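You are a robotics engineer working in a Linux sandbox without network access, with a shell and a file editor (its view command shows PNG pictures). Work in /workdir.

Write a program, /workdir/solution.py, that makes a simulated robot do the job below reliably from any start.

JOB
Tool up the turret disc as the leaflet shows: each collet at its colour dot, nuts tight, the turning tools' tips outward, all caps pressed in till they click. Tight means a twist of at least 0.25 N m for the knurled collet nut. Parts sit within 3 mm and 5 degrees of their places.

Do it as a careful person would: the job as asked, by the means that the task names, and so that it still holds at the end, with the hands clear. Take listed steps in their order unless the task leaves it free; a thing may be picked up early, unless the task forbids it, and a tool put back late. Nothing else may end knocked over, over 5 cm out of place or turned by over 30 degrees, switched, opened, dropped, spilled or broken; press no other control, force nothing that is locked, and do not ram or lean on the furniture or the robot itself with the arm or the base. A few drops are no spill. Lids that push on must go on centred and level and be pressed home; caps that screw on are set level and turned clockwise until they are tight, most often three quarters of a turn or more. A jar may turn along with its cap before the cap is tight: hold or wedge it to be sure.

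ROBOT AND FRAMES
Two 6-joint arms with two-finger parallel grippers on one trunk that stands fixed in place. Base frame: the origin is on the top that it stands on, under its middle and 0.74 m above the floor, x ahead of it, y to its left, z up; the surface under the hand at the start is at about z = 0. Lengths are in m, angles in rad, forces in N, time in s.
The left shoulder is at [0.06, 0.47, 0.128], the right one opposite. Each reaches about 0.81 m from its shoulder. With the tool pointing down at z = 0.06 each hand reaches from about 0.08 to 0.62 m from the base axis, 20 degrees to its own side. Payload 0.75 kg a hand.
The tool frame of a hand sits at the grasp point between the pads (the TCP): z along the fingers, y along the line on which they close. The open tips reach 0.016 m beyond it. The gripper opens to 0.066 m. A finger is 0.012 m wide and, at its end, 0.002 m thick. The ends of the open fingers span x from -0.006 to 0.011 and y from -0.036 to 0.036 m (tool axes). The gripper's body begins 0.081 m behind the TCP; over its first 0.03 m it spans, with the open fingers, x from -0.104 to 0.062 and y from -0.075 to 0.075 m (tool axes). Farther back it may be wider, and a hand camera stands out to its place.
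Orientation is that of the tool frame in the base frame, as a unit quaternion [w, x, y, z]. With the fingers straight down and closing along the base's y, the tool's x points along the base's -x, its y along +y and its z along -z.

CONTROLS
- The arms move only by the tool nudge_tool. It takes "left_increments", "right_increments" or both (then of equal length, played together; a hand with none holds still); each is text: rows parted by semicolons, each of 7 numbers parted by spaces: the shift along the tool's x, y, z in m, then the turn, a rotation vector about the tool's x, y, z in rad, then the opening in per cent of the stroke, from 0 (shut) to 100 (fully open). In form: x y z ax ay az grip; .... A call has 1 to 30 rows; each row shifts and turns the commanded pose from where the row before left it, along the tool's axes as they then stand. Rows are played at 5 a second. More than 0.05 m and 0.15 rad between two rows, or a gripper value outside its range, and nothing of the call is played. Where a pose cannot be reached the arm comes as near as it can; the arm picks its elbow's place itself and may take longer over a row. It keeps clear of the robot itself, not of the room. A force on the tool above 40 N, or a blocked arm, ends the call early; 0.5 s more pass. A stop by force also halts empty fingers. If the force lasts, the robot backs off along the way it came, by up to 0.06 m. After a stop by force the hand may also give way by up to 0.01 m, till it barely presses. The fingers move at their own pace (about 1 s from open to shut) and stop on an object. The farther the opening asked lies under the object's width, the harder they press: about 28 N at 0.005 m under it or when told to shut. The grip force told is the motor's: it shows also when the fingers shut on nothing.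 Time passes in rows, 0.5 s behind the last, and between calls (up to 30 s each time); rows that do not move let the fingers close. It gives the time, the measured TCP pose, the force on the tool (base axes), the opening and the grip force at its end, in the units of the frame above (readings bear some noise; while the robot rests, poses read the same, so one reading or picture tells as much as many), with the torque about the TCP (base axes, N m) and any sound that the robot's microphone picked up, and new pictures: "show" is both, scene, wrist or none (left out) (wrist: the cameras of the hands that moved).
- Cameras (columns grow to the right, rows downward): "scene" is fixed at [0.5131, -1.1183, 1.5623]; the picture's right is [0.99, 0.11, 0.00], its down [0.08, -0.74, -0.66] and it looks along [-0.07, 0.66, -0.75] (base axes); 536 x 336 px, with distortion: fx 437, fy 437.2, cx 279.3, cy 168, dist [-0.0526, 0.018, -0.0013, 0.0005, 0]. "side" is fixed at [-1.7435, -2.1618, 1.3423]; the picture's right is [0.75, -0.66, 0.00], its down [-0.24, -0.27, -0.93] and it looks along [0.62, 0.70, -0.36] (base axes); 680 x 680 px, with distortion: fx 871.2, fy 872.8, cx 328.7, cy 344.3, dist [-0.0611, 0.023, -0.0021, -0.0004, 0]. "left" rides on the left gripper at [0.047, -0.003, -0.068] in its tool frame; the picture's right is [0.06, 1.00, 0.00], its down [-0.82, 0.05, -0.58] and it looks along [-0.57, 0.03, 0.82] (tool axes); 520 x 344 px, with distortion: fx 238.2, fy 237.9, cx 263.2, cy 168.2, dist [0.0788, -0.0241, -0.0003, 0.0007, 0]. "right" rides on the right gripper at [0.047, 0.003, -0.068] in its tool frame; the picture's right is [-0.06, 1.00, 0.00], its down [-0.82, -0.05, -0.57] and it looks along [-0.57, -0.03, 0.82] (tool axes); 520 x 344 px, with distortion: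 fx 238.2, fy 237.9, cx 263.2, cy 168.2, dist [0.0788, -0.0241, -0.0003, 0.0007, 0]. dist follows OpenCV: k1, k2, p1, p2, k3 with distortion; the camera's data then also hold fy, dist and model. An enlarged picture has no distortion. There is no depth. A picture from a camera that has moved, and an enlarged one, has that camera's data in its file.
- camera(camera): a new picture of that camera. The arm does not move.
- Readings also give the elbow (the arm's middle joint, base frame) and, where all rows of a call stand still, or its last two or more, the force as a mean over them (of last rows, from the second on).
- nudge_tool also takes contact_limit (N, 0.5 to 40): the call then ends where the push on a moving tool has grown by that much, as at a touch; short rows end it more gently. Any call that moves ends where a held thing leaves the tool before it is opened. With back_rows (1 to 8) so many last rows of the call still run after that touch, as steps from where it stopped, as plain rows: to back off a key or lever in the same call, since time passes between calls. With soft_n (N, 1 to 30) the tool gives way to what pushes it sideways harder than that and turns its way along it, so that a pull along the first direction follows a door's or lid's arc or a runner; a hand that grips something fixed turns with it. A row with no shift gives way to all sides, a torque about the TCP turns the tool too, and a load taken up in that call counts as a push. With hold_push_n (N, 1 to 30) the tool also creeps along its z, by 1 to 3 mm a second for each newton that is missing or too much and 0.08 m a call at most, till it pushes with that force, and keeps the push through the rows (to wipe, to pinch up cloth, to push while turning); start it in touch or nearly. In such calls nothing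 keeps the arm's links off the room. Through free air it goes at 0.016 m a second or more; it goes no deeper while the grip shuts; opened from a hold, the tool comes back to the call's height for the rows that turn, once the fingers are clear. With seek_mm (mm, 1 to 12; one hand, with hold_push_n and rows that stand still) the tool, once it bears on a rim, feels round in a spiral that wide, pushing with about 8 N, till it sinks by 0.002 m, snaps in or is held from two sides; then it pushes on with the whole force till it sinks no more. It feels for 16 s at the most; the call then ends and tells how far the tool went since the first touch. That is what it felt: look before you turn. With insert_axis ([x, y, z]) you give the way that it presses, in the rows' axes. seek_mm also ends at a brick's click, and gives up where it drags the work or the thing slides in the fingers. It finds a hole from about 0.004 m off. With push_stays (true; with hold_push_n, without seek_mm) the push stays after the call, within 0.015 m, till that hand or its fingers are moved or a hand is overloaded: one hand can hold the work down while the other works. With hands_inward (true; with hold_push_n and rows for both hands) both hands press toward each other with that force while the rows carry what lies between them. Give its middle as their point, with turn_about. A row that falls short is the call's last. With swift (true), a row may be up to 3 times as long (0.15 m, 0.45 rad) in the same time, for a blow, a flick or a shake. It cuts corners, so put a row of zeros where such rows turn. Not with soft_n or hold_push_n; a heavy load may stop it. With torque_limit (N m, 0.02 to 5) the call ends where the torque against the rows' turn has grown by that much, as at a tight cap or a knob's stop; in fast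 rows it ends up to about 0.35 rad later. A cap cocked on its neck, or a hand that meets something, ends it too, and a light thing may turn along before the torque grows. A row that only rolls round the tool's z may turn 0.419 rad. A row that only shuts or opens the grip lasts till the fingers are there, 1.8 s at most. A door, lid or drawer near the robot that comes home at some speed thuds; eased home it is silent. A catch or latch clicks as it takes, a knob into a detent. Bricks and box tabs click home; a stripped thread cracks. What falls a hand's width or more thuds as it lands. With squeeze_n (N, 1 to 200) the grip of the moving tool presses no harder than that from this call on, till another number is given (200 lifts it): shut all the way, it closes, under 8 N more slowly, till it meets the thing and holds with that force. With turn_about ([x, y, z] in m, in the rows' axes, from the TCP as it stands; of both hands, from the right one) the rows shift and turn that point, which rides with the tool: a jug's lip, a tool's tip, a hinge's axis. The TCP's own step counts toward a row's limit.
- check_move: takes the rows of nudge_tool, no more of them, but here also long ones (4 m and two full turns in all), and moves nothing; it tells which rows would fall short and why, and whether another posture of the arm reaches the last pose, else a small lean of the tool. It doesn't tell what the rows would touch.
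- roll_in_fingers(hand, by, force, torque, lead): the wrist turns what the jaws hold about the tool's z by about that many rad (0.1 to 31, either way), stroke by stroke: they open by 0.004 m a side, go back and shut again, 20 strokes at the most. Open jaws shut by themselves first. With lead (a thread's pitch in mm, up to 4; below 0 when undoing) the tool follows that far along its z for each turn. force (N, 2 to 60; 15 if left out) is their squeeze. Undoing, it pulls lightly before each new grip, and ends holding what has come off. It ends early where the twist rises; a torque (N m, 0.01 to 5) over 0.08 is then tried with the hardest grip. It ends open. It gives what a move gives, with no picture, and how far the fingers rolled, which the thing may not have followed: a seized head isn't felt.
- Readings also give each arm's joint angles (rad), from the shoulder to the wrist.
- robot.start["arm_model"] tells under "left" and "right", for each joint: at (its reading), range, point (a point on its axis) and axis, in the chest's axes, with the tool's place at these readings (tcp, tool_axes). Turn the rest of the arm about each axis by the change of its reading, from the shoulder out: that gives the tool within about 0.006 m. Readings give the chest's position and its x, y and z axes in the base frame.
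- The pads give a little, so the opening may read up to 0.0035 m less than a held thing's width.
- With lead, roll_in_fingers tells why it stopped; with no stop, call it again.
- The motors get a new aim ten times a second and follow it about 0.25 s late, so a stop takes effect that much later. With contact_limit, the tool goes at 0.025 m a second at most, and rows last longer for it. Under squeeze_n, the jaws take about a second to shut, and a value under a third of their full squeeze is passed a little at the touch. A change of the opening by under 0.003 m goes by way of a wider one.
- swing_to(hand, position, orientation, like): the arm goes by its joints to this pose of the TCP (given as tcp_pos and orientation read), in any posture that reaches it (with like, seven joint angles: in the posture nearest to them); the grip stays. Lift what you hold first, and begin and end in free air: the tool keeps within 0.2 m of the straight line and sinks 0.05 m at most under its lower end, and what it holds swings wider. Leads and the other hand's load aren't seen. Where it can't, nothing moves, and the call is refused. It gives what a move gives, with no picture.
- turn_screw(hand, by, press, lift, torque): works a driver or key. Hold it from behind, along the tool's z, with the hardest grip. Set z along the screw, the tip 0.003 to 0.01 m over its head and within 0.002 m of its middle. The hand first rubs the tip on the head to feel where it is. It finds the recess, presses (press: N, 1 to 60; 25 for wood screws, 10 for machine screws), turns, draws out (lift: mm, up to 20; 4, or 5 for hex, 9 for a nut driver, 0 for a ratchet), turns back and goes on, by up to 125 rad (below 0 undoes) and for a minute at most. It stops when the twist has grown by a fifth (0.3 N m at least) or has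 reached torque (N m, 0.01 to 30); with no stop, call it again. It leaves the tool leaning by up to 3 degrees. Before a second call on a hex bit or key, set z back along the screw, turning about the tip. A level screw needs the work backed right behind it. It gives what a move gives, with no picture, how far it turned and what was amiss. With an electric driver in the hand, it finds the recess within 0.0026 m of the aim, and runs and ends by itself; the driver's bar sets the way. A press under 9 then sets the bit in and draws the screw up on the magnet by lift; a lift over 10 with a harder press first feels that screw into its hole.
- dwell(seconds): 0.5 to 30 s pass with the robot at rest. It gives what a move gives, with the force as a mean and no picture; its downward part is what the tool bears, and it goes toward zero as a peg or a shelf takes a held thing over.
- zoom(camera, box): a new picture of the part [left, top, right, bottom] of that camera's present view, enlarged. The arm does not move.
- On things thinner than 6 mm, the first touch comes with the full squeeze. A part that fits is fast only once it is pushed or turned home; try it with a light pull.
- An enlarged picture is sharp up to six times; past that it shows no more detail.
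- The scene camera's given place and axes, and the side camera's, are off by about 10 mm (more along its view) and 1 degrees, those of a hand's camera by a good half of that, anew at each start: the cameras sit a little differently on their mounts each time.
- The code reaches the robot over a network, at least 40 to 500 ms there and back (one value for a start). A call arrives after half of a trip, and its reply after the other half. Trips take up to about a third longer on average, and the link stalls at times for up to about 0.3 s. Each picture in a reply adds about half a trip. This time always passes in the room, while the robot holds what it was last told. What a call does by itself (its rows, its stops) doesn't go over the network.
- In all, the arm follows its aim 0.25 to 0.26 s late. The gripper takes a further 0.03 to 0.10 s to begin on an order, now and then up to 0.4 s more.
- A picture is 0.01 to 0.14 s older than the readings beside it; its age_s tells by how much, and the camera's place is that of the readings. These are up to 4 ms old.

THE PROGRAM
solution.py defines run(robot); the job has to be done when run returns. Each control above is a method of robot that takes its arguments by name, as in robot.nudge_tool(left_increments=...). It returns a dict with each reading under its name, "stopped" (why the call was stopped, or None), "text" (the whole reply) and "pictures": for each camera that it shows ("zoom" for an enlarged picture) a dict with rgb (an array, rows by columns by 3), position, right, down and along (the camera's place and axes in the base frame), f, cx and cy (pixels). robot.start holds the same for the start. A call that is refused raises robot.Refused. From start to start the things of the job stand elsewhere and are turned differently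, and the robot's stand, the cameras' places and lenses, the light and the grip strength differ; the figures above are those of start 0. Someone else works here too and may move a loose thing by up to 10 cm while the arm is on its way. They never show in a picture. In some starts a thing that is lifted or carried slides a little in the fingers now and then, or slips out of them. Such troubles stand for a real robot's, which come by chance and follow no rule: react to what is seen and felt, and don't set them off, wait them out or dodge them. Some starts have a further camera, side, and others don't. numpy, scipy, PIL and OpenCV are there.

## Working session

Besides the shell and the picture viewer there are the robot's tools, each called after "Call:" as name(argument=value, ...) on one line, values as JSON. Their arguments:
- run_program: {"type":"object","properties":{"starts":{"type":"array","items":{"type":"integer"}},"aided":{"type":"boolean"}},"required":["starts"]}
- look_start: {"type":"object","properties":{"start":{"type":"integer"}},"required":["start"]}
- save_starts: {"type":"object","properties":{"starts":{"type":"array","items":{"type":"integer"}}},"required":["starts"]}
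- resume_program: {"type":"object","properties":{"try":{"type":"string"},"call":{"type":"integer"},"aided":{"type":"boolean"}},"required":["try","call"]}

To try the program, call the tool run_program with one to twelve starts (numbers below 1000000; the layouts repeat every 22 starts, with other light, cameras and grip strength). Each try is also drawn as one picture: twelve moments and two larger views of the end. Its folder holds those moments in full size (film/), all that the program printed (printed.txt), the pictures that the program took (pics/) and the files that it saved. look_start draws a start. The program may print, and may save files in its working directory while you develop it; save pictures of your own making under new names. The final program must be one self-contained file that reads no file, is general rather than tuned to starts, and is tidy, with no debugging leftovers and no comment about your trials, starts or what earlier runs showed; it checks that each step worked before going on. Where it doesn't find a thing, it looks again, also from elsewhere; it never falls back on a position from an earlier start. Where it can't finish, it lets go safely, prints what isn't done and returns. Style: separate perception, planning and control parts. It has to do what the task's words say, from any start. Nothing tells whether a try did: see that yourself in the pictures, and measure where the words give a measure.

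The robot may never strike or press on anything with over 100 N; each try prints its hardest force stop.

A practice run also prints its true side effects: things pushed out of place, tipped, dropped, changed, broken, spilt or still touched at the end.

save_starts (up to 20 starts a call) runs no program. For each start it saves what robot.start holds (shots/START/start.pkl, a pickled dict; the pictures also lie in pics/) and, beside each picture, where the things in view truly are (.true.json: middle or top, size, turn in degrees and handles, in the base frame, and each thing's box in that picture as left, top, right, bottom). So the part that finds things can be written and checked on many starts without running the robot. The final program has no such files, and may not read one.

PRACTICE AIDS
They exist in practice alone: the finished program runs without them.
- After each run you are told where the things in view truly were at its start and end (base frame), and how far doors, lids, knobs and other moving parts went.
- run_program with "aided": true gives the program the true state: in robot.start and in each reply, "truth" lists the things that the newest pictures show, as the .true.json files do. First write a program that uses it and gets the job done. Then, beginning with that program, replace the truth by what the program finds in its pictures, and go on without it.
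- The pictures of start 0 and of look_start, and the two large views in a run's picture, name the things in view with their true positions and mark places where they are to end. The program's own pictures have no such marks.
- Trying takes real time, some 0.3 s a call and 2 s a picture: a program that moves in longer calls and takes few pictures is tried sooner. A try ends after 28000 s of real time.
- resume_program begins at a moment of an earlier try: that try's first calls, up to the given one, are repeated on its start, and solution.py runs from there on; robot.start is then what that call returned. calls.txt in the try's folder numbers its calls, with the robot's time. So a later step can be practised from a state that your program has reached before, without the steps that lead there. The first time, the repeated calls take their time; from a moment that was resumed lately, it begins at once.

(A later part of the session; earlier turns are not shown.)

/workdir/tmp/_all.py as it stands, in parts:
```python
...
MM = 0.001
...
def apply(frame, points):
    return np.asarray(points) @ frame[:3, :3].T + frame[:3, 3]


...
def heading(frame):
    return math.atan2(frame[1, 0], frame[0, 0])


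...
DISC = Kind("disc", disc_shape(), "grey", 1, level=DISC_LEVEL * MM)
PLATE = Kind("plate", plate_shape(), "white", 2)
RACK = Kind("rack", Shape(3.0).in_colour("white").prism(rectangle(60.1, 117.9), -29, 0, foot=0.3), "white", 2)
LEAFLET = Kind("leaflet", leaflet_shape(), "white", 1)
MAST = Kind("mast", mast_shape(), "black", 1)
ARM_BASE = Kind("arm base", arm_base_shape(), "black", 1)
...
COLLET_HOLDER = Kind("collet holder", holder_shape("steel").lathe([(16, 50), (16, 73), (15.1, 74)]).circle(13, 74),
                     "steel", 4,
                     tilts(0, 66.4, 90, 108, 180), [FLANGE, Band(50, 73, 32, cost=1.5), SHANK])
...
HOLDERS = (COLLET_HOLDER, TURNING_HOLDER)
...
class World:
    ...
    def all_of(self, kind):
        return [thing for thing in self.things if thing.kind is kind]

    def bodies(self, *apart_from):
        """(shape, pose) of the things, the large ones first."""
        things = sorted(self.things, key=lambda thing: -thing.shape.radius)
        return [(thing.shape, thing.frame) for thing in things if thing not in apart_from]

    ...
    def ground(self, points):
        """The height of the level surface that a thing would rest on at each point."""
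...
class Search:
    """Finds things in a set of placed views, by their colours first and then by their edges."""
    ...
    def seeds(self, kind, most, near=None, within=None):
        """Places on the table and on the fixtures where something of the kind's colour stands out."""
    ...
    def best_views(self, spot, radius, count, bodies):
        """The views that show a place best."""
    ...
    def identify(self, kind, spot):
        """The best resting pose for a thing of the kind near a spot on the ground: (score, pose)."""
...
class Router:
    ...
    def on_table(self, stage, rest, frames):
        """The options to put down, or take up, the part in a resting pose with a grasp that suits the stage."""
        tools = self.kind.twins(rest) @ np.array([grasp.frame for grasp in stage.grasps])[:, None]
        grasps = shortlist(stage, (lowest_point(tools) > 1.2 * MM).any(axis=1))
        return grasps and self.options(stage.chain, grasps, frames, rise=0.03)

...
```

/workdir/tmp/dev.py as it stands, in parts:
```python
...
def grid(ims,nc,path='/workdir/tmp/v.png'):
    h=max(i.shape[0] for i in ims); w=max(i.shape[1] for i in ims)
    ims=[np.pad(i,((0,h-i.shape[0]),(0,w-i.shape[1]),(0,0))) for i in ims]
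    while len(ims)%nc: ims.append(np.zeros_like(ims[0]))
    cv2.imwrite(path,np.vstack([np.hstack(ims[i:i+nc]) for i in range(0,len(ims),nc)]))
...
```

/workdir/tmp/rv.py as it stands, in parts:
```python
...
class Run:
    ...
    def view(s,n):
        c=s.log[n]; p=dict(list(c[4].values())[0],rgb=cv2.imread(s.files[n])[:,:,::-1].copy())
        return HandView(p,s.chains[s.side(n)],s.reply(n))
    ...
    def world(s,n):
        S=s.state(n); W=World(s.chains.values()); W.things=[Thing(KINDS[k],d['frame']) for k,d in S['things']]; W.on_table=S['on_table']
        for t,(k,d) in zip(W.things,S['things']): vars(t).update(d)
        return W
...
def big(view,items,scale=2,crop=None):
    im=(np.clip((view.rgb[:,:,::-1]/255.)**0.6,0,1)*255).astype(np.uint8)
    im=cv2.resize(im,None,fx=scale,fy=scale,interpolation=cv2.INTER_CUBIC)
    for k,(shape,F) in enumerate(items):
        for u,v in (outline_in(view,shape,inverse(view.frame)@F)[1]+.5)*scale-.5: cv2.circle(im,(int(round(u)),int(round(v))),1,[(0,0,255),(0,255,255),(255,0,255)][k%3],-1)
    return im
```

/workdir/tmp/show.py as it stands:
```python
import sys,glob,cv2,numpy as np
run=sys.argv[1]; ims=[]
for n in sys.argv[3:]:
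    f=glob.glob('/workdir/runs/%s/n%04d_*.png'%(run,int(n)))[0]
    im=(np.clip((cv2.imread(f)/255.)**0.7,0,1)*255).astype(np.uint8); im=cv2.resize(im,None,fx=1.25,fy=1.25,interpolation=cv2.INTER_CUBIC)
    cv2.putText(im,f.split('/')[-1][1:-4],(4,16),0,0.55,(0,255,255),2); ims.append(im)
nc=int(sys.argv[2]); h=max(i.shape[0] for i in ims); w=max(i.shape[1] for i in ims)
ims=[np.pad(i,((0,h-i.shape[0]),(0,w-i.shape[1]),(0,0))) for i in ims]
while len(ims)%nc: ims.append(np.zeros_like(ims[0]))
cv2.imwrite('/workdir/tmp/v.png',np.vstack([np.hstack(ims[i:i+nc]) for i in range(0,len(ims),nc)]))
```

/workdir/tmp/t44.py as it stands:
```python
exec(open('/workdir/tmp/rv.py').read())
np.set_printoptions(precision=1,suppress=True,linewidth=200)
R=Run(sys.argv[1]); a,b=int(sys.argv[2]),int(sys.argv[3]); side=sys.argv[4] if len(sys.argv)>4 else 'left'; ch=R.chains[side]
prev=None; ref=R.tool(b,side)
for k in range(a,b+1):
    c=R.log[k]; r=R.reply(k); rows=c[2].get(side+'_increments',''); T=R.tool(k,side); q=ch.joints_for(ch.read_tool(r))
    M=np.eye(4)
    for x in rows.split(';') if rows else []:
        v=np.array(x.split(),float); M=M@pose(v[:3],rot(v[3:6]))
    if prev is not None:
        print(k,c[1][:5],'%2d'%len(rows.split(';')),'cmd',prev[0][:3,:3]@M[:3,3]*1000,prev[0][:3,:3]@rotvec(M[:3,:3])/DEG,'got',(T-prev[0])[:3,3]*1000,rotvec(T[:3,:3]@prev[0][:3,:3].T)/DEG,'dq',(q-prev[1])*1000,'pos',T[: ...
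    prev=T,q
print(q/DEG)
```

View /workdir/runs/039_start149/film.png

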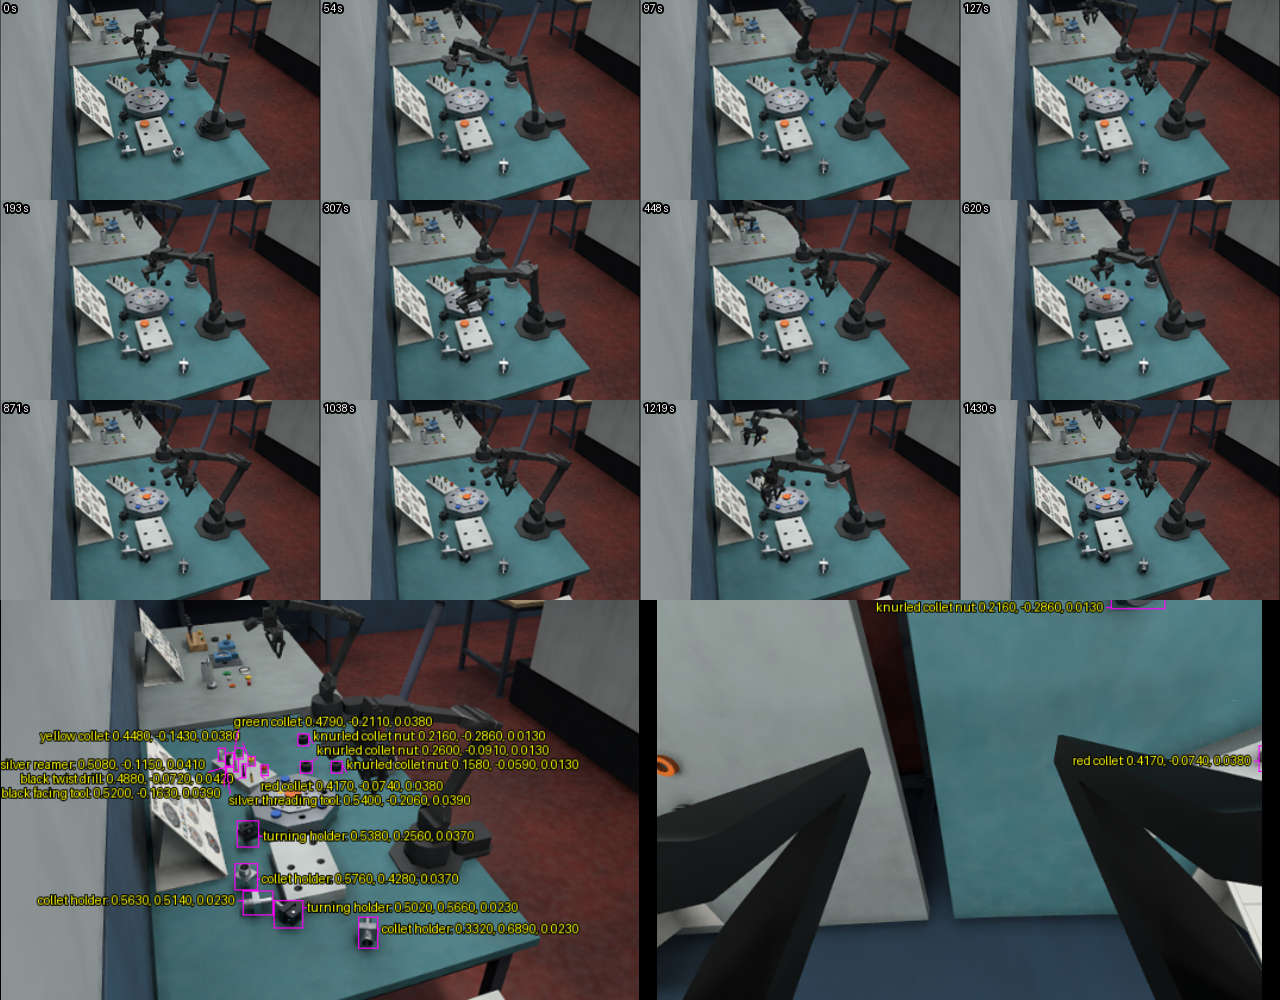

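```bash
cd /workdir && cat > tmp/t94.py <<'E'
exec(open('/workdir/tmp/rv.py').read())
R=Run('039_start149')
for n in (215,380):
    print(n,[(t.kind.name,np.round(t.middle*1000).astype(int).tolist(),round(t.frame[2,2],1)) for t in R.world(n).things if t.kind in (*HOLDERS,PLATE,RACK,LEAFLET)])
W=R.world(380)
for a,b in ((0,215),(385,470)):
  wide=[R.view(k) for k in sorted(R.files) if a<k<b and R.log[k][1]=='camera']; close=[R.view(k) for k in sorted(R.files) if a<k<b and R.log[k][1]=='zoom']
  print(len(wide),len(close))
  for vs in (wide,close):
    S=Search(W,vs)
    print('seeds',[np.round(s*1000).astype(int).tolist() for s in S.seeds(COLLET_HOLDER,8)])
    for p in [(576,428,0),(563,514,0),(332,689,0)]:
        sc,F=S.identify(COLLET_HOLDER,np.array(p)*MM); print(p,'%.2f'%sc,np.round(apply(F,COLLET_HOLDER.shape.middle)*1000),'%.1f'%F[2,2], W.on_table[np.unravel_index(np.linalg.norm(W.grid-np.array(p)*MM,axis=-1).argmin(),W.on_table.shape)])
cv2.imwrite('tmp/v.png',cv2.resize((W.on_table*128+(W.ground(W.grid)>0)*100).astype(np.uint8)[::-1,::-1],None,fx=2,fy=2))
E
python tmp/t94.py
```

```text
215 [('leaflet', [842, 54, 130], np.float64(1.0)), ('plate', [411, 429, 19], np.float64(1.0)), ('rack', [478, -131, 15], np.float64(1.0)), ('turning holder', [538, 254, 40], np.float64(1.0)), ('turning holder', [500, 564, 27], np.float64(0.0))]
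380 [('leaflet', [842, 54, 130], np.float64(1.0)), ('plate', [411, 429, 19], np.float64(1.0)), ('rack', [478, -131, 15], np.float64(1.0)), ('turning holder', [538, 254, 40], np.float64(1.0)), ('turning holder', [500, 564, 27], np.float64(0.0))]
66 35
seeds [[370, 165, 68], [640, 210, 0], [650, 335, 0], [380, 130, 68], [680, 330, 0], [640, 5, 0], [710, 335, 0], [350, 140, 68]]
(576, 428, 0) 0.54 [576. 427.  38.] 1.0 True
(563, 514, 0) 0.59 [562. 512.  24.] 0.0 True
(332, 689, 0) 0.57 [330. 686.  25.] 0.0 True
seeds [[705, 310, 0], [680, 330, 0], [710, 340, 0], [650, 325, 0], [700, 280, 0], [735, 305, 0], [740, 335, 0], [675, 300, 0]]
(576, 428, 0) 0.65 [581. 428.  37.] 1.0 True
(563, 514, 0) 0.50 [565. 514.  24.] -0.0 True
(332, 689, 0) 0.00 [332. 689.  37.] 1.0 True
35 4
seeds [[640, 335, 0], [670, 340, 0], [635, 305, 0], [635, 5, 0], [700, 345, 0], [635, 265, 0], [675, 310, 0], [635, 225, 0]]
(576, 428, 0) 0.54 [576. 426.  38.] 1.0 True
(563, 514, 0) 0.63 [562. 512.  25.] 0.0 True
(332, 689, 0) 0.61 [329. 686.  25.] 0.0 True
seeds [[635, 200, 0], [635, 315, 0], [630, 230, 0], [640, 5, 0], [665, -15, 0], [665, 320, 0], [625, 170, 0], [720, 305, 0]]
(576, 428, 0) 0.00 [576. 428.  37.] 1.0 True
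(563, 514, 0) 0.00 [563. 514.  37.] 1.0 True
(332, 689, 0) 0.00 [332. 689.  37.] 1.0 True
```

```bash
cd /workdir && cat > tmp/t94.py <<'E'
exec(open('/workdir/tmp/rv.py').read())
R=Run('039_start149'); W=R.world(215); L=W.all_of(LEAFLET)[0]; print(L.frame.round(2))
W.things=[t for t in W.things if t.kind in (MAST,ARM_BASE,DISC)]
ks=[k for k in sorted(R.files) if k<215 and R.log[k][1]=='camera']
wide=[R.view(k) for k in ks][:36]
S=Search(W,wide); res=[]
for s in S.seeds(LEAFLET,8):
    sc,F=S.identify(LEAFLET,s); print(np.round(s*1000),'%.2f'%sc,np.round(apply(F,LEAFLET.shape.middle)*1000),np.degrees(heading(F)).round()); res.append((sc,F))
F=max(res,key=lambda r:r[0])[1]
vs=S.best_views(np.array([0.7,0.18,0.05]),0.2,4,W.bodies())
grid([big(v,[(LEAFLET.shape,L.frame),(LEAFLET.shape,F)],1) for v in vs],2)
for r in sorted(glob.glob('runs/03[4-9]_start*')):
    try: R=Run(r[5:]); n=sorted(R.D['states'])[1]; print(r[5:],int(r.split('start')[1])%22,[(np.round(t.middle*1000).astype(int).tolist(),round(np.degrees(heading(t.frame)))) for t in R.world(n).all_of(LEAFLET)])
    except Exception as e: pass
E
python tmp/t94.py
```

```text
[[-0.64  0.76  0.    0.91]
 [-0.76 -0.64 -0.    0.13]
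 [ 0.   -0.    1.    0.  ]
 [ 0.    0.    0.    1.  ]]
[690. 170.   0.] 0.51 [717. 163. 130.] 0.0
[410. 470.   0.] 0.23 [410. 528. 130.] 174.0
[735. 255.   0.] 0.57 [720. 165. 130.] -1.0
[755. 100.   0.] 0.74 [721. 158. 130.] -0.0
[465. -95.   0.] 0.27 [ 546. -123.  130.] -150.0
[375. 380.   0.] 0.36 [397. 470. 130.] 178.0
[670. 325.   0.] 0.48 [722. 285. 130.] -0.0
[710.  15.   0.] 0.40 [721.  89. 130.] 0.0
035_start134 2 [([714, 145, 130], 2)]
035_start136 4 [([625, 63, 130], 0)]
035_start137 5 [([708, -12, 130], -1)]
035_start138 6 [([712, -53, 130], 0)]
037_start139 7 [([712, 148, 130], 0)]
037_start140 8 [([708, 147, 130], -1)]
037_start141 9 [([694, 111, 130], -3)]
037_start142 10 [([697, 187, 130], 0)]
037_start143 11 [([665, 89, 130], -2)]
037_start144 12 [([689, 59, 130], 1)]
037_start145 13 [([654, -5, 130], 3)]
037_start146 14 [([715, 102, 130], 1)]
038_start147 15 [([649, 82, 130], -4)]
038_start148 16 [([713, -27, 130], 1)]
038_start154 0 [([713, 93, 130], -3)]
039_start147 15 [([649, 83, 130], -4)]
039_start148 16 [([714, -27, 130], 1)]
039_start149 17 [([842, 54, 130], -130)]
039_start150 18 [([708, 114, 130], 1)]
039_start151 19 [([582, 24, 130], -8)]
039_start152 20 [([608, 78, 130], 0)]
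039_start153 21 [([680, -15, 130], -2)]
039_start154 0 [([714, 92, 130], -3)]
```

View /workdir/tmp/v.png

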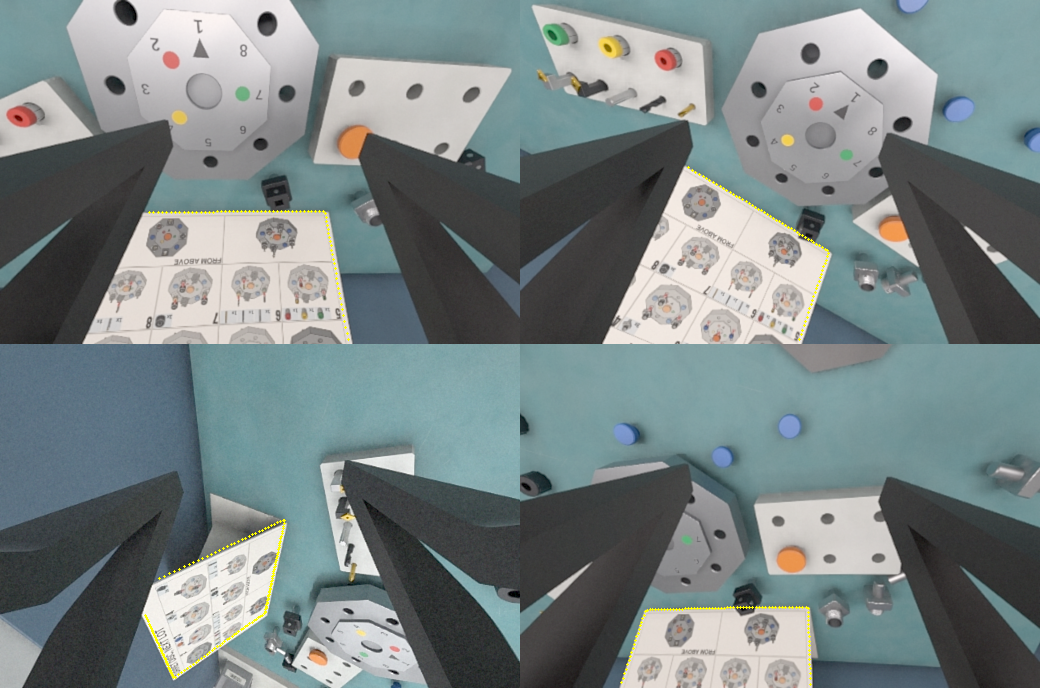

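```bash
cd /workdir && grep -n "==\|TROUBLE\|pick \|set down\|hand over\|insert " runs/039_start154/dev.txt | cut -d: -f2- | cut -c1-170 | sed -n '28,90p'
```

```text
[474] == the turning holder at station 1 t=705 real 623
[474] pick turning holder [629.4 485.4  39.7] up 1.0 l p-14 h39 w46 c0.1 o62
[489] insert the turning holder at station 1 l p-14 h38 w46 c0.2 o62
[513] == the red collet at station 2 t=742 real 648
[513] pick red collet [ 391.6 -120.2   39.3] up 1.0 r p-14 h27 w25 c0.0 o41
[526] insert the red collet at station 2 r p-14 h27 w25 c0.6 o41
[550] == the yellow collet at station 4 t=778 real 675
[550] pick yellow collet [ 392.9 -194.7   36.5] up 1.0 r p50 h29 w25 c0.5 o41
[564] insert the yellow collet at station 4 r p49 h28 w25 c2.2 o41
[588] == the green collet at station 7 t=826 real 714
[588] pick green collet [ 392.7 -269.4   39.2] up 1.0 r p-14 h21 w25 c0.0 o41
[600] set down [100. 120.   0.] up 1.0 r p-14 h21 w25 c0.3 o41
[616] pick green collet [ 99.7 122.8  17.5] up 1.0 l p0 h27 w25 c0.0 o41
[630] insert the green collet at station 7 l p0 h26 w25 c0.1 o41
[652] == the spot drill at station 2 t=900 real 774
[652] pick spot drill [457.1 -98.9  37.6] up 1.0 r p-19 h45 w8 c0.1 o24
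[666] insert the spot drill at station 2 r p-19 h43 w8 c0.3 o24
[691] == the twist drill at station 4 t=938 real 806
[691] pick twist drill [ 457.2 -146.7   42.8] up 1.0 r p39 h49 w10 c0.4 o26
[703] insert the twist drill at station 4 r p39 h49 w10 c1.5 o26
[739] == the reamer at station 7 t=1005 real 857
[739] pick reamer [ 457.7 -194.3   41.4] up 1.0 r p0 h31 w12 c0.0 o28
[754] set down [140. -60.   0.] up 1.0 r p0 h30 w12 c0.0 o28
[980] TROUBLE no hand can get at the reamer
[998] pick reamer [ 162.6 -491.3    5.4] up -0.0 r p-59 h71 w12 c20.2 o20
[1001] TROUBLE no hand can get at the reamer
[1099] TROUBLE no hand can get at the reamer
[1120] pick reamer [  57.3 -584.5   36.8] up 1.0 r p0 h62 w12 c3.0 o28
[1122] pick reamer [  50.  -579.5   36.8] up 1.0 r p4 h54 w12 c5.3 o28
[1124] TROUBLE no hand can get at the reamer
[1146] TROUBLE no hand can get at the reamer
[1244] pick reamer [ 447.4 -309.3   32.9] up 0.0 r p-90 h3 w12 c1.4 o28
[1246] pick reamer [ 440.3 -308.7   32.9] up 0.0 r p-90 h11 w12 c1.4 o28
[1255] TROUBLE the fingers shut to 0 mm on the reamer
[1439] pick reamer [ 434.7 -321.8   31.5] up -0.0 r p59 h61 w12 c2.5 o28
[1441] pick reamer [ 426.  -324.    31.5] up -0.0 r p59 h61 w12 c2.5 o28
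[1450] TROUBLE the fingers shut to 0 mm on the reamer
[1486] pick reamer [ 456.1 -291.6   40.6] up 1.0 r p0 h31 w12 c0.1 o28
[1500] set down [140. -60.   0.] up 1.0 r p0 h31 w12 c0.0 o28
[1567] == clearing the hands t=2848 real 2373
```

```bash
cd /workdir && sed -n '/== the facing/,$p' runs/039_start147/dev.txt | cut -c1-200 | head -70
```

```text
[1166] == the facing tool at station 1 t=1695 real 1690
[1166] pick facing tool [ 454.6 -331.2   39.5] up 1.0 r p50 h33 w12 c2.2 o28
[1168]  pre 0.73 [-2.  -4.1 -0.2]
[1175]  grabbed gap 11.2 [-0.4  0.1  0.   0.2 -0.5 -0.3]
[1179] insert the facing tool at station 1 r p49 h33 w12 c1.6 o28
[1181]  held 0.65 [-0.1  0.2 -0.8] [-0.2  0.3  0.2]
[1183]  seat disc 0.70/252 [ 0.3 -0.2 -0.4]
[1184]  seat turning holder 0.62/35 [-0.1 -0.3  0.3]
[1195]  lower True (0.3, 0) -1.0,0.4,42 -0.1,0.2,40 0.5,-0.1,35 1.0,0.4,32 1.3,-0.6,27 1.3,-1.1,26 1.2,-0.0,22 1.1,-0.6,18 1.1,0.1,11 1.1,-0.4,2 0.7,-0.5,-0
[1201]  done 0.58 [ 0.1 -0.  -0.9] tilt 0.6
[1201] == the threading tool at station 5 t=1728 real 1732
[1201] pick threading tool [ 446.2 -378.7   39.5] up 1.0 r p9 h34 w12 c0.0 o28
[1204]  pre 0.53 [-1.1 -3.7  0.1]
[1210]  grabbed gap 11.2 [ 1.5 -0.3  0.4  0.1  0.3 -0.4]
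[1214] set down [143.9 -53.3   0. ] up 1.0 r p10 h34 w12 c0.2 o28
[1216]  held 0.59 [-0.   0.2  1.1] [-0.2  1.3 -0. ]
[1233] pick threading tool [142.4 -56.5  35. ] up 1.0 l p-29 h32 w12 c0.2 o28
[1237]  pre 0.67 [-11.8 -19.7 -30. ]
[1237] pick threading tool [130.5 -76.3   5. ] up 0.2 r p50 h33 w12 c1.1 o28
[1240]  pre 0.65 [ 2.1  1.1 -0.2]
[1246]  grabbed gap 11.2 [-1.4  1.2 -0.4 -0.2 -0.3  0.2]
[1250] set down [176.1 -93.3   0. ] up 1.0 r p49 h32 w12 c1.0 o28
[1252]  held 0.58 [-0.5  0.1 -1. ] [ 0.  -0.2  0.2]
[1264] pick threading tool [ 179.1 -100.    35. ] up 1.0 l p-29 h32 w12 c0.2 o28
[1268]  pre 0.61 [-1.5 -2.7 -1.3]
[1272]      stopped in row 4 (left hand): the arm was blocked (hand on something o
[1272] TROUBLE something keeps the left hand from the threading tool
[1283] TROUBLE the right arm has no clear way
[1294] pick threading tool [ 177.5 -102.6   33.7] up 1.0 l p39 h53 w12 c0.9 o28
[1299]  pre 0.15 [-4.6 -2.7  0. ]
[1299] TROUBLE the threading tool is not where it was seen
[1311] TROUBLE the right arm has no clear way
[1315] pick threading tool [ 177.5 -102.6   33.7] up 1.0 l p39 h32 w12 c1.1 o28
[1315] TROUBLE the right arm has no clear way
[1315] pick threading tool [ 177.5 -102.6   33.7] up 1.0 l p-29 h55 w12 c0.2 o28
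[1315] TROUBLE the right arm has no clear way
[1315] pick threading tool [ 177.5 -102.6   33.7] up 1.0 l p39 h53 w12 c2.9 o28
[1315] TROUBLE the right arm has no clear way
[1315] pick threading tool [ 177.5 -102.6   33.7] up 1.0 l p39 h32 w12 c3.1 o28
[1315] TROUBLE the right arm has no clear way
[1315] pick threading tool [ 177.5 -102.6   33.7] up 1.0 l p-29 h28 w12 c2.2 o28
[1315] TROUBLE the right arm has no clear way
[1315] pick threading tool [ 177.5 -102.6   33.7] up 1.0 l p19 h31 w12 c1.7 o28
[1315] TROUBLE the right arm has no clear way
[1315] pick threading tool [ 177.5 -102.6   33.7] up 1.0 l p-29 h55 w12 c2.2 o28
[1315] == clearing the hands t=1887 real 1869
```

```bash
cd /workdir && cat > tmp/t95.py <<'E'
import glob,re,sys
for r in sorted(glob.glob('runs/03[0-9]_start*/dev.txt')):
    txt=open(r).read()
    for blk in re.split(r'\n(?=\[\d+\] == )',txt):
        if 'hand over' in blk or 'set down' in blk:
            head=blk.split('\n')[0]; seq=''
            for l in blk.split('\n')[1:]:
                l=l.split('] ',1)[-1]
                seq+= 'P' if l.startswith('pick') else 'S%s '%l.split('up ')[1][:3] if l.startswith('set down') else 'H ' if l.startswith('hand over') else 'I' if l.startswith('insert') else '!' if l.startswith('TROUBLE') else 'x' if l.startswith(' lower False') else ''
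            print(r[5:17],int(r[14:17])%22,head.split('== the ')[-1].split(' t=')[0][:28].ljust(28),seq[:70])
E
python tmp/t95.py
```

```text
031_start134 2 [107] missing [] 217.7       PIPIPIxPS0.5 PIPIPI!PI!III!PIxxxxxxxx!IxIxxIxIxxxxxxxx!Ixxxxxxxx!H Ixx
031_start136 4 [110] missing [] 256.4       PIPIPIxPIPIPIxPIxP!PIPIxxPIPIPS0.1 !S0.1 !S0.1 P!PIPIPI!I!I!I!I!I!I!I!
033_start134 2 [107] missing [] 216.4       PIPIxxPIPS0.5 PIxPIxxPIIPI!PIPIPS1.0 PIIPIPIxxPS1.0 PIPIxxPI!!!!
033_start136 4 [110] missing [] 249.8       PIPIxPIPIxxxxPIxxPIPIPIPIPIxPIPP!PPPS1.0 PIPIPIPIxxxxPI
035_start134 2 blue cap at station 8        PS0.5 PI
035_start134 2 turning holder at station 1  PS1.0 PI
035_start134 2 green collet at station 7    PS1.0 PI
035_start134 2 reamer at station 7          PH IIxxIx
035_start134 2 facing tool at station 1     PS0.5 PPH IxIxxxxxxI!
035_start136 4 green collet at station 7    PP!S1.0 PI
035_start136 4 facing tool at station 1     PS0.5 P!
035_start137 5 turning holder at station 1  PH Ix
035_start138 6 collet holder at station 4   PIxxS1.0 PI
035_start138 6 threading tool at station 5  PS0.0 PIx
037_start139 7 green collet at station 7    PS1.0 PI!PI
037_start139 7 reamer at station 7          PS1.0 PI
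037_start139 7 facing tool at station 1     PS1.0 PIxx
037_start139 7 threading tool at station 5  PS1.0 PPPPS1.0 PI
037_start140 8 blue cap at station 3        PPIxxxIxxxxxxxxx!Ixxxxxxxxx!Ixxxxxxxxx!S1.0 PI
037_start140 8 blue cap at station 6        PPIxxxxxxxxx!IxxxxIxxxxxxxxx!S1.0 PPI
037_start143 11 reamer at station 7          PS1.0 !
037_start144 12 collet holder at station 2   PIxxxxxxxxIxxxIxIxxxIxxS1.0 !
039_start147 15 threading tool at station 5  PS1.0 PPS1.0 P!!P!!P!P!P!P!P!P!P
039_start148 16 threading tool at station 5  PS1.0 PIxxx
039_start150 18 green collet at station 7    PS1.0 PI
039_start150 18 reamer at station 7          PS1.0 PIxxxxxxxxx!I
039_start150 18 facing tool at station 1     PS1.0 PI
039_start150 18 threading tool at station 5  PS1.0 PPS1.0 PIxxxxxxxxx!IxS1.0 PI
039_start151 19 collet holder at station 7   P!PS1.0 PI
039_start151 19 facing tool at station 1     PS1.0 PPH IxxI
039_start151 19 threading tool at station 5  PS1.0 PPH Ixxxxxxxxx!Ixxxxxxxxx!Ixxxxxxxxx!S1.0 P!PS0.0 PPPS1.0 
039_start152 20 facing tool at station 1     PS1.0 PI
039_start152 20 threading tool at station 5  PS1.0 PI
039_start153 21 turning holder at station 5  P!P!PI!I!PH Ix
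039_start153 21 threading tool at station 5  PS1.0 PI
039_start154 0 green collet at station 7    PS1.0 PI
039_start154 0 reamer at station 7          PS1.0 !P!!PP!!PP!PP!PS1.0 
```

```bash
cd /workdir && sed -n '/== the reamer/,/== the nut at station 7/p;/== the threading/,$p' runs/039_start150/dev.txt | cut -c1-170 | grep -v "seat disc" | awk 'NR<=200' | sed -n '5,16p;33,75p'
```

```text
[865] set down [120. 100.   0.] up 1.0 r p-19 h33 w12 c0.1 o28
[868]  held 0.54 [-0.4 -0.5  1.8] [ 0.1 -2.1 -0. ]
[881] pick reamer [121.6 106.8  37. ] up 1.0 l p0 h47 w12 c0.0 o28
[884]  pre 0.52 [ 0.1 -3.4 -0.1]
[890]  grabbed gap 10.9 [-0.1 -0.7 -0.   0.3  0.8 -0.3]
[894] insert the reamer at station 7 l p0 h47 w12 c0.0 o28
[896]  held 0.51 [-1.2  0.2  0.2] [ 0.3 -0.4  0. ]
[899]  seat green collet 0.54/139 [ 0.3 -0.   0.7]
[910]  lower False (0.3, 0) 0.4,-0.7,55 0.3,-0.7,52 0.3,0.0,49 0.4,0.3,45 -0.2,0.2,41 0.0,0.3,38 0.4,0.4,37 0.7,0.3,34 0.5,0.2,31 1.2,0.6,25(7N) 4.0,0.7,25(17N)
[916]  held 0.50 [0.  0.3 0.2] [-0.   0.6 -0. ]
[919]  seat green collet 0.52/143 [ 0.3 -0.2  0.7]
[929]  lower False (0.3, 0) 0.5,-0.0,51 1.0,-0.1,48 -0.4,-0.1,43 0.6,0.1,42 0.2,0.0,37 0.4,0.1,34 0.9,-0.1,32 0.4,-0.3,28 2.6,-0.1,24(12N)
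[1034]  held 0.48 [-0.2  0.8  3.4] [-1.4  3.9  0. ]
[1038]  seat green collet 0.64/148 [0.8 0.7 0.1]
[1051]  lower False (-2.3, 0) -3.0,-1.7,52 -2.3,-1.2,50 -1.6,-1.1,47 -1.8,-1.4,43 -2.8,-1.4,38 -2.6,-1.1,38 -2.1,-1.1,38(5N) -2.3,-1.3,33 -2.1,-1.0,31 -1.8,-0.9,25 -0.4,-
[1057]  held 0.49 [ 0.7  0.6 -0. ] [-1.   0.3  0.1]
[1060]  seat green collet 0.52/144 [ 0.5 -0.1  0.7]
[1068]  lower False (2.6, 0) 5.2,-0.3,54(12N) 3.5,-0.3,54(14N) 3.7,-0.3,54(18N) 1.0,-0.3,54(4N) 2.2,-0.3,54(10N) 6.9,-0.1,54(16N)
[1070] TROUBLE the reamer does not go in
[1070] insert the reamer at station 7 l p-4 h52 w12 c0.0 o28
[1072]  held 0.41 [-3.3  1.4  0.5] [-0.4 -9.3 -0. ]
[1074]  held 0.43 [ 0.1  0.6 -0.4] [-1.2  0.3  0.1]
[1078]  seat green collet 0.56/141 [0.2 0.1 0.8]
[1089]  lower True (0.3, 0) 0.3,-1.7,50 -0.1,-1.5,46 0.2,-1.4,44 0.4,-1.5,40 0.3,-1.2,37 0.4,-1.2,34 0.9,-1.2,32 0.9,-1.2,27 0.9,-0.6,21 3.0,-1.8,19(15N)
[1097]  done 0.46 [ 0.1 -0.2 -0.3] tilt 0.1
[1097] == the nut at station 7 t=1447 real 1369
[1559] == the threading tool at station 5 t=2244 real 2245
[1559] pick threading tool [ 545.8 -264.4   40.7] up 1.0 r p0 h27 w12 c0.7 o28
[1562]  pre 0.40 [-2.8 -2.9 -0.2]
[1570]  grabbed gap 11.1 [ 0.  -0.4 -0.8 -0.3 -1.1  0.8]
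[1575] set down [160.  -12.2   0. ] up 1.0 r p-1 h28 w12 c0.0 o28
[1577]  held 0.46 [-0.8 -0.6  2.3] [-0.4  0.7 -0.1]
[1593] pick threading tool [161.6 -12.1  35. ] up 1.0 l p-19 h34 w12 c0.1 o28
[1596]  pre 0.57 [  0.5 -19.8 -29. ]
[1596] pick threading tool [162.1 -31.9   6. ] up 0.3 l p-80 h55 w12 c0.5 o28
[1598]  pre 0.63 [-0.2 -4.1  0. ]
[1604]  grabbed gap 11.6 [-0.6 -0.2 -0.3 -0.1  0.1 -0. ]
[1609] set down [463.9 653.3   0. ] up 1.0 l p-79 h56 w12 c1.7 o28
[1612]  held 0.56 [-1.9  0.2  2.1] [ 0.1 -0.4 -0. ]
[1625] pick threading tool [461.5 660.8  35. ] up 1.0 l p-19 h31 w12 c0.3 o28
[1627]  pre 0.65 [-1.   0.7 -0.3]
[1634]  grabbed gap 11.1 [-0.2  0.2  0.1 -0.   0.4  0. ]
[1638] insert the threading tool at station 5 l p-19 h31 w12 c0.4 o28
[1640]  held 0.33 [-1.4  0.3  0.9] [ 0.  -1.   0.1]
[1643]  seat turning holder 0.47/152 [0.7 0.3 0.4]
[1653]  lower False (0.3, 0) 1.1,-0.8,40 1.0,-0.2,35 1.1,-0.4,31(5N) 0.9,-0.7,27(9N) 0.8,-0.7,27(10N) 0.7,-0.7,26(10N) 0.6,-0.6,26(13N) 0.6,-0.5,26(14N) 0.7,-0.9,26(17N)
[1659]  held 0.41 [-2.4  0.2 -4.1] [ 0.4 -0.3 -0.1]
[1661]  held 0.38 [-1.2  0.2 -0.7] [ 0.6 -0.2  0.1]
[1665]  seat turning holder 0.47/166 [0.4 0.3 0.6]
[1675]  lower False (0.3, 0) 0.2,0.2,43 0.2,0.3,40 0.4,0.2,35 0.2,0.0,32 0.6,-0.1,28(4N) 0.7,-0.6,27 0.6,-0.5,27(10N) 0.2,0.1,27 0.3,-0.0,27 1.0,-0.7,27(13N)
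[1680]  held 0.33 [0.1 0.1 0.1] [ 0.6 -0.3 -0. ]
[1683]  seat turning holder 0.46/154 [0.4 0.2 0.6]
[1697]  lower False (-1, 0) 0.3,0.0,39 0.0,0.1,33 -0.3,0.1,30 -0.0,0.2,27(6N) -0.1,0.2,27(6N) -0.1,0.2,27(8N) -0.1,0.2,27(8N) -0.2,0.3,27(9N) -0.2,0.2,27(10N) -1.0,0.6,27
[1702]  held 0.32 [-0.   0.1 -0.1] [ 0.7 -0.8 -0.1]
[1704]  held 0.33 [-0.2  0.2 -0.1] [ 1.  -0.2 -0.1]
```

```bash
cd /workdir && python tmp/show.py 039_start150 2 1627 1640 1643 1680; sed -n '/== the threading/,$p' runs/039_start150/dev.txt | cut -c1-150 | grep -v "seat " | tail -22
```

```text
[1808]  lower False (-2.3, 0) -0.2,0.6,43 -0.4,0.7,38(4N) -0.3,0.7,34(5N) -0.3,0.6,30(4N) -0.4,0.7,27(4N) -0.3,0.4,26(12N)
[1813]  held 0.38 [-1.7  0.2 -4.2] [ 0.8  0.3 -0.2]
[1815]  held 0.33 [ 0.2  0.1 -0.3] [ 1.  -0.3  0.1]
[1827]  lower False (2.6, 0) 0.6,-1.0,43(4N) 0.7,-1.0,39 1.5,-1.3,35(5N) 1.2,-1.5,30(6N) 1.4,-1.5,27(5N) 1.9,-1.4,25(12N) 2.3,-1.7,25(12N) 2.7,-1.7,25
[1832] TROUBLE the threading tool does not go in
[1832] insert the threading tool at station 5 l p-18 h32 w12 c2.5 o28
[1834]  held 0.34 [ 4.7 -0.1 12.2] [ -0.5 -17.1  -0.1]
[1836]  held 0.30 [0.1 0.  0.1] [ 1.2 -0.7  0.2]
[1849]  lower False (0.3, 0) -0.2,0.6,44 -0.0,0.4,40(4N) 0.1,0.2,35 -0.2,0.2,32 0.4,-0.2,27 0.7,-0.7,25(10N) 1.1,-0.9,25(12N) 1.3,-1.2,25(12N) 1.4,-1.
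[1855]  held 0.39 [ 4.6 -0.3 10.8] [ -0.3 -18.2  -0.2]
[1857]  held 0.43 [18.5  0.2 19. ] [ 0.2 36.9 -0. ]
[1858] set down [480.  712.3   0. ] up 1.0 l p-55 h54 w12 c0.9 o28
[1860]  held 0.61 [-12.4  -0.5   4.7] [  1.4 -41.8  -0.5]
[1862]  held 0.68 [-12.6  -0.4   4.3] [  1.4 -41.1  -0.8]
[1877] pick threading tool [483.1 721.2  35. ] up 1.0 l p14 h31 w12 c0.5 o28
[1880]  pre 0.65 [-0.3 -1.3 -0.1]
[1887]  grabbed gap 11.1 [-0.6 -0.6  0.4  0.3 -0.1  0.5]
[1892] insert the threading tool at station 5 l p14 h31 w12 c0.9 o28
[1894]  held 0.47 [-0.7 -0.1  1.1] [ 0.2 -0.  -0. ]
[1908]  lower True (0.3, 0) 0.3,0.3,32 1.0,0.1,27 0.8,0.3,27 0.5,0.4,26 -0.3,-0.2,22 -0.1,-0.1,19 -0.1,-0.1,11 -0.3,-0.2,4 -0.0,-0.5,1 -0.5,0.0,1(8N)
[1916]  done 0.57 [ 0.4 -0.5 -0.1] tilt 1.1
[1916] == clearing the hands t=2631 real 2598
```

View /workdir/tmp/v.png

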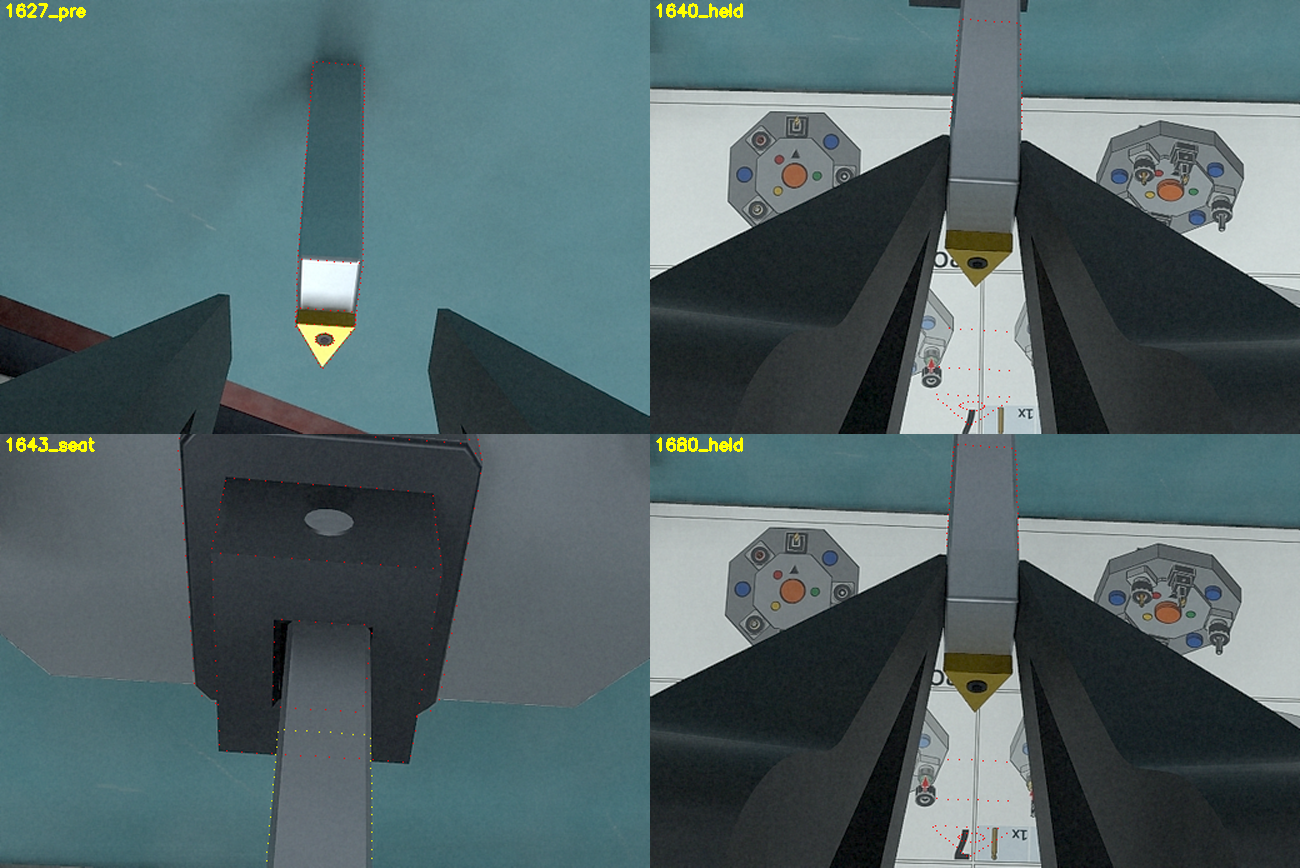

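```bash
cd /workdir && sed -n '/== the threading/,$p' runs/039_start151/dev.txt | cut -c1-150 | grep -v "seat disc" | head -22; python tmp/t44.py 039_start150 1633 1641 left | cut -c1-160
```

```text
[1297] == the threading tool at station 5 t=2232 real 2109
[1297] pick threading tool [ 365.4 -272.8   40.2] up 1.0 r p0 h51 w12 c0.0 o28
[1300]  pre 0.44 [-3.7 -2.3  0. ]
[1306]  grabbed gap 11.5 [-0.1  0.4 -0.3  0.6 -0.1  0.5]
[1310] set down [120.  -32.2   0. ] up 1.0 r p0 h51 w12 c0.0 o28
[1312]  held 0.60 [-0.6  0.   2.2] [-0.1  1.   0.1]
[1327] pick threading tool [121.3 -33.8  35. ] up 1.0 l p0 h40 w12 c0.0 o28
[1330]  pre 0.68 [  0.5 -18.5 -29.2]
[1330] pick threading tool [121.8 -52.3   5.8] up 0.2 r p-90 h23 w12 c0.2 o28
[1333]  pre 0.56 [-0.3 -0.4  0. ]
[1338]  grabbed gap 11.3 [-1.7 -1.3 -0.6 -0.1  1.3  0.2]
[1342] hand over [336.1 -93.7 208.3] r p-88 h25 w12 c0.1 o24 | l p4 h47 w12 c0.3 o24
[1344]  held 0.46 [1.6 0.2 4.5] [-0.  17.8 -0.1]
[1346]  held 0.46 [ 3.1 -0.1  1.3] [-0.2 20.6  0.2]
[1349]  offer 0.29/113 [-1.  -0.1  1.1]
[1355]  grabbed gap 11.3 [ 0.6 -1.1 -1.2  0.4  0.1  0. ]
[1361] insert the threading tool at station 5 l p5 h48 w12 c0.4 o28
[1363]  held 0.49 [ 1.9  0.8 -1.9] [-0.6  4.7 -0.5]
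[1365]  held 0.48 [ 1.8  0.9 -1.6] [-0.7  4.9 -0.8]
[1369]  seat turning holder 0.56/157 [0.4 0.3 0.2]
[1383]  lower False (0.3, 0) -0.9,-3.4,41 0.4,-0.9,36 0.8,-1.1,34 0.1,-0.2,29 0.9,-0.7,28 1.1,-0.9,28(6N) 1.3,-1.2,27(7N) 1.4,-1.3,27(8N) 1.1,-1.4,28(
[1388]  held 0.52 [-0.2  0.6  0.5] [-0.8  0.4  0. ]
1634 nudge  1 cmd [0. 0. 0.] [0. 0. 0.] got [-0.6  0.4 -0.9] [ 0.2  0.1 -0.1] dq [-0.1  0.2  3.7  3.7 -3.2 -1.7] pos [464.4 654.3  47. ] F [-2.6 -2.   2.5] 
1635 nudge  1 cmd [ 0.3 -0.3 14. ] [0. 0. 0.] got [-4.9 -1.   1.8] [-0.2  1.5  0.1] dq [-0.6 -1.  -2.4 -0.  29.9  6.9] pos [459.5 653.4  48.8] F [-0.5  0.6 -4. 
1636 nudge  1 cmd [ 5.7  0.1 13.7] [0. 0. 0.] got [ 4.2  1.7 10.6] [0.2 0.2 0.2] dq [ -0.2   1.1 -40.   -1.4  40.5  10.3] pos [463.8 655.1  59.5] F [-2.1 -0.1 -
1637 nudge  1 cmd [ 1.3 -1.1 13.9] [0. 0. 0.] got [ 0.6  0.3 13.2] [-0.1  0.1  0.1] dq [  0.6 -14.3 -24.   -4.8  37.5  13.5] pos [464.4 655.3  72.6] F [ 0.4  0.
1638 nudge  1 cmd [ 0.7 -1.3 14. ] [0. 0. 0.] got [-0.2 -0.8 14. ] [0.  0.  0.1] dq [ -1.8 -18.  -20.2  -3.   36.9  10.3] pos [464.2 654.5  86.6] F [ 0.4  1.4 -
1639 nudge 27 cmd [ -58.1 -547.4   97. ] [  -8.6   -0.6 -120.4] got [   0.6 -547.8  103.7] [  -0.7    0.3 -119.8] dq [-1108.6    87.1  -498.7   -71.3    68.   1
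1640 zoom  1 cmd [0. 0. 0.] [0. 0. 0.] got [0. 0. 0.] [0. 0. 0.] dq [0. 0. 0. 0. 0. 0.] pos [464.8 106.7 190.3] F [-9.4 11.1 -4.9] 
1641 nudge  2 cmd [  4.9   1.8 -23.4] [-1.   1.9  1.1] got [  4.4  -2.8 -15.2] [-1.3  1.2  0.2] dq [ 14.4  18.4  14.8 -32.3 -37.2   0.4] pos [469.2 103.9 175.2]
[-46.2  31.   57.   11.8  79.5 -53.5]
```

```bash
cd /workdir && python tmp/show.py 039_start151 2 1333 1346 1349 1365
```

```text
(no output)
```

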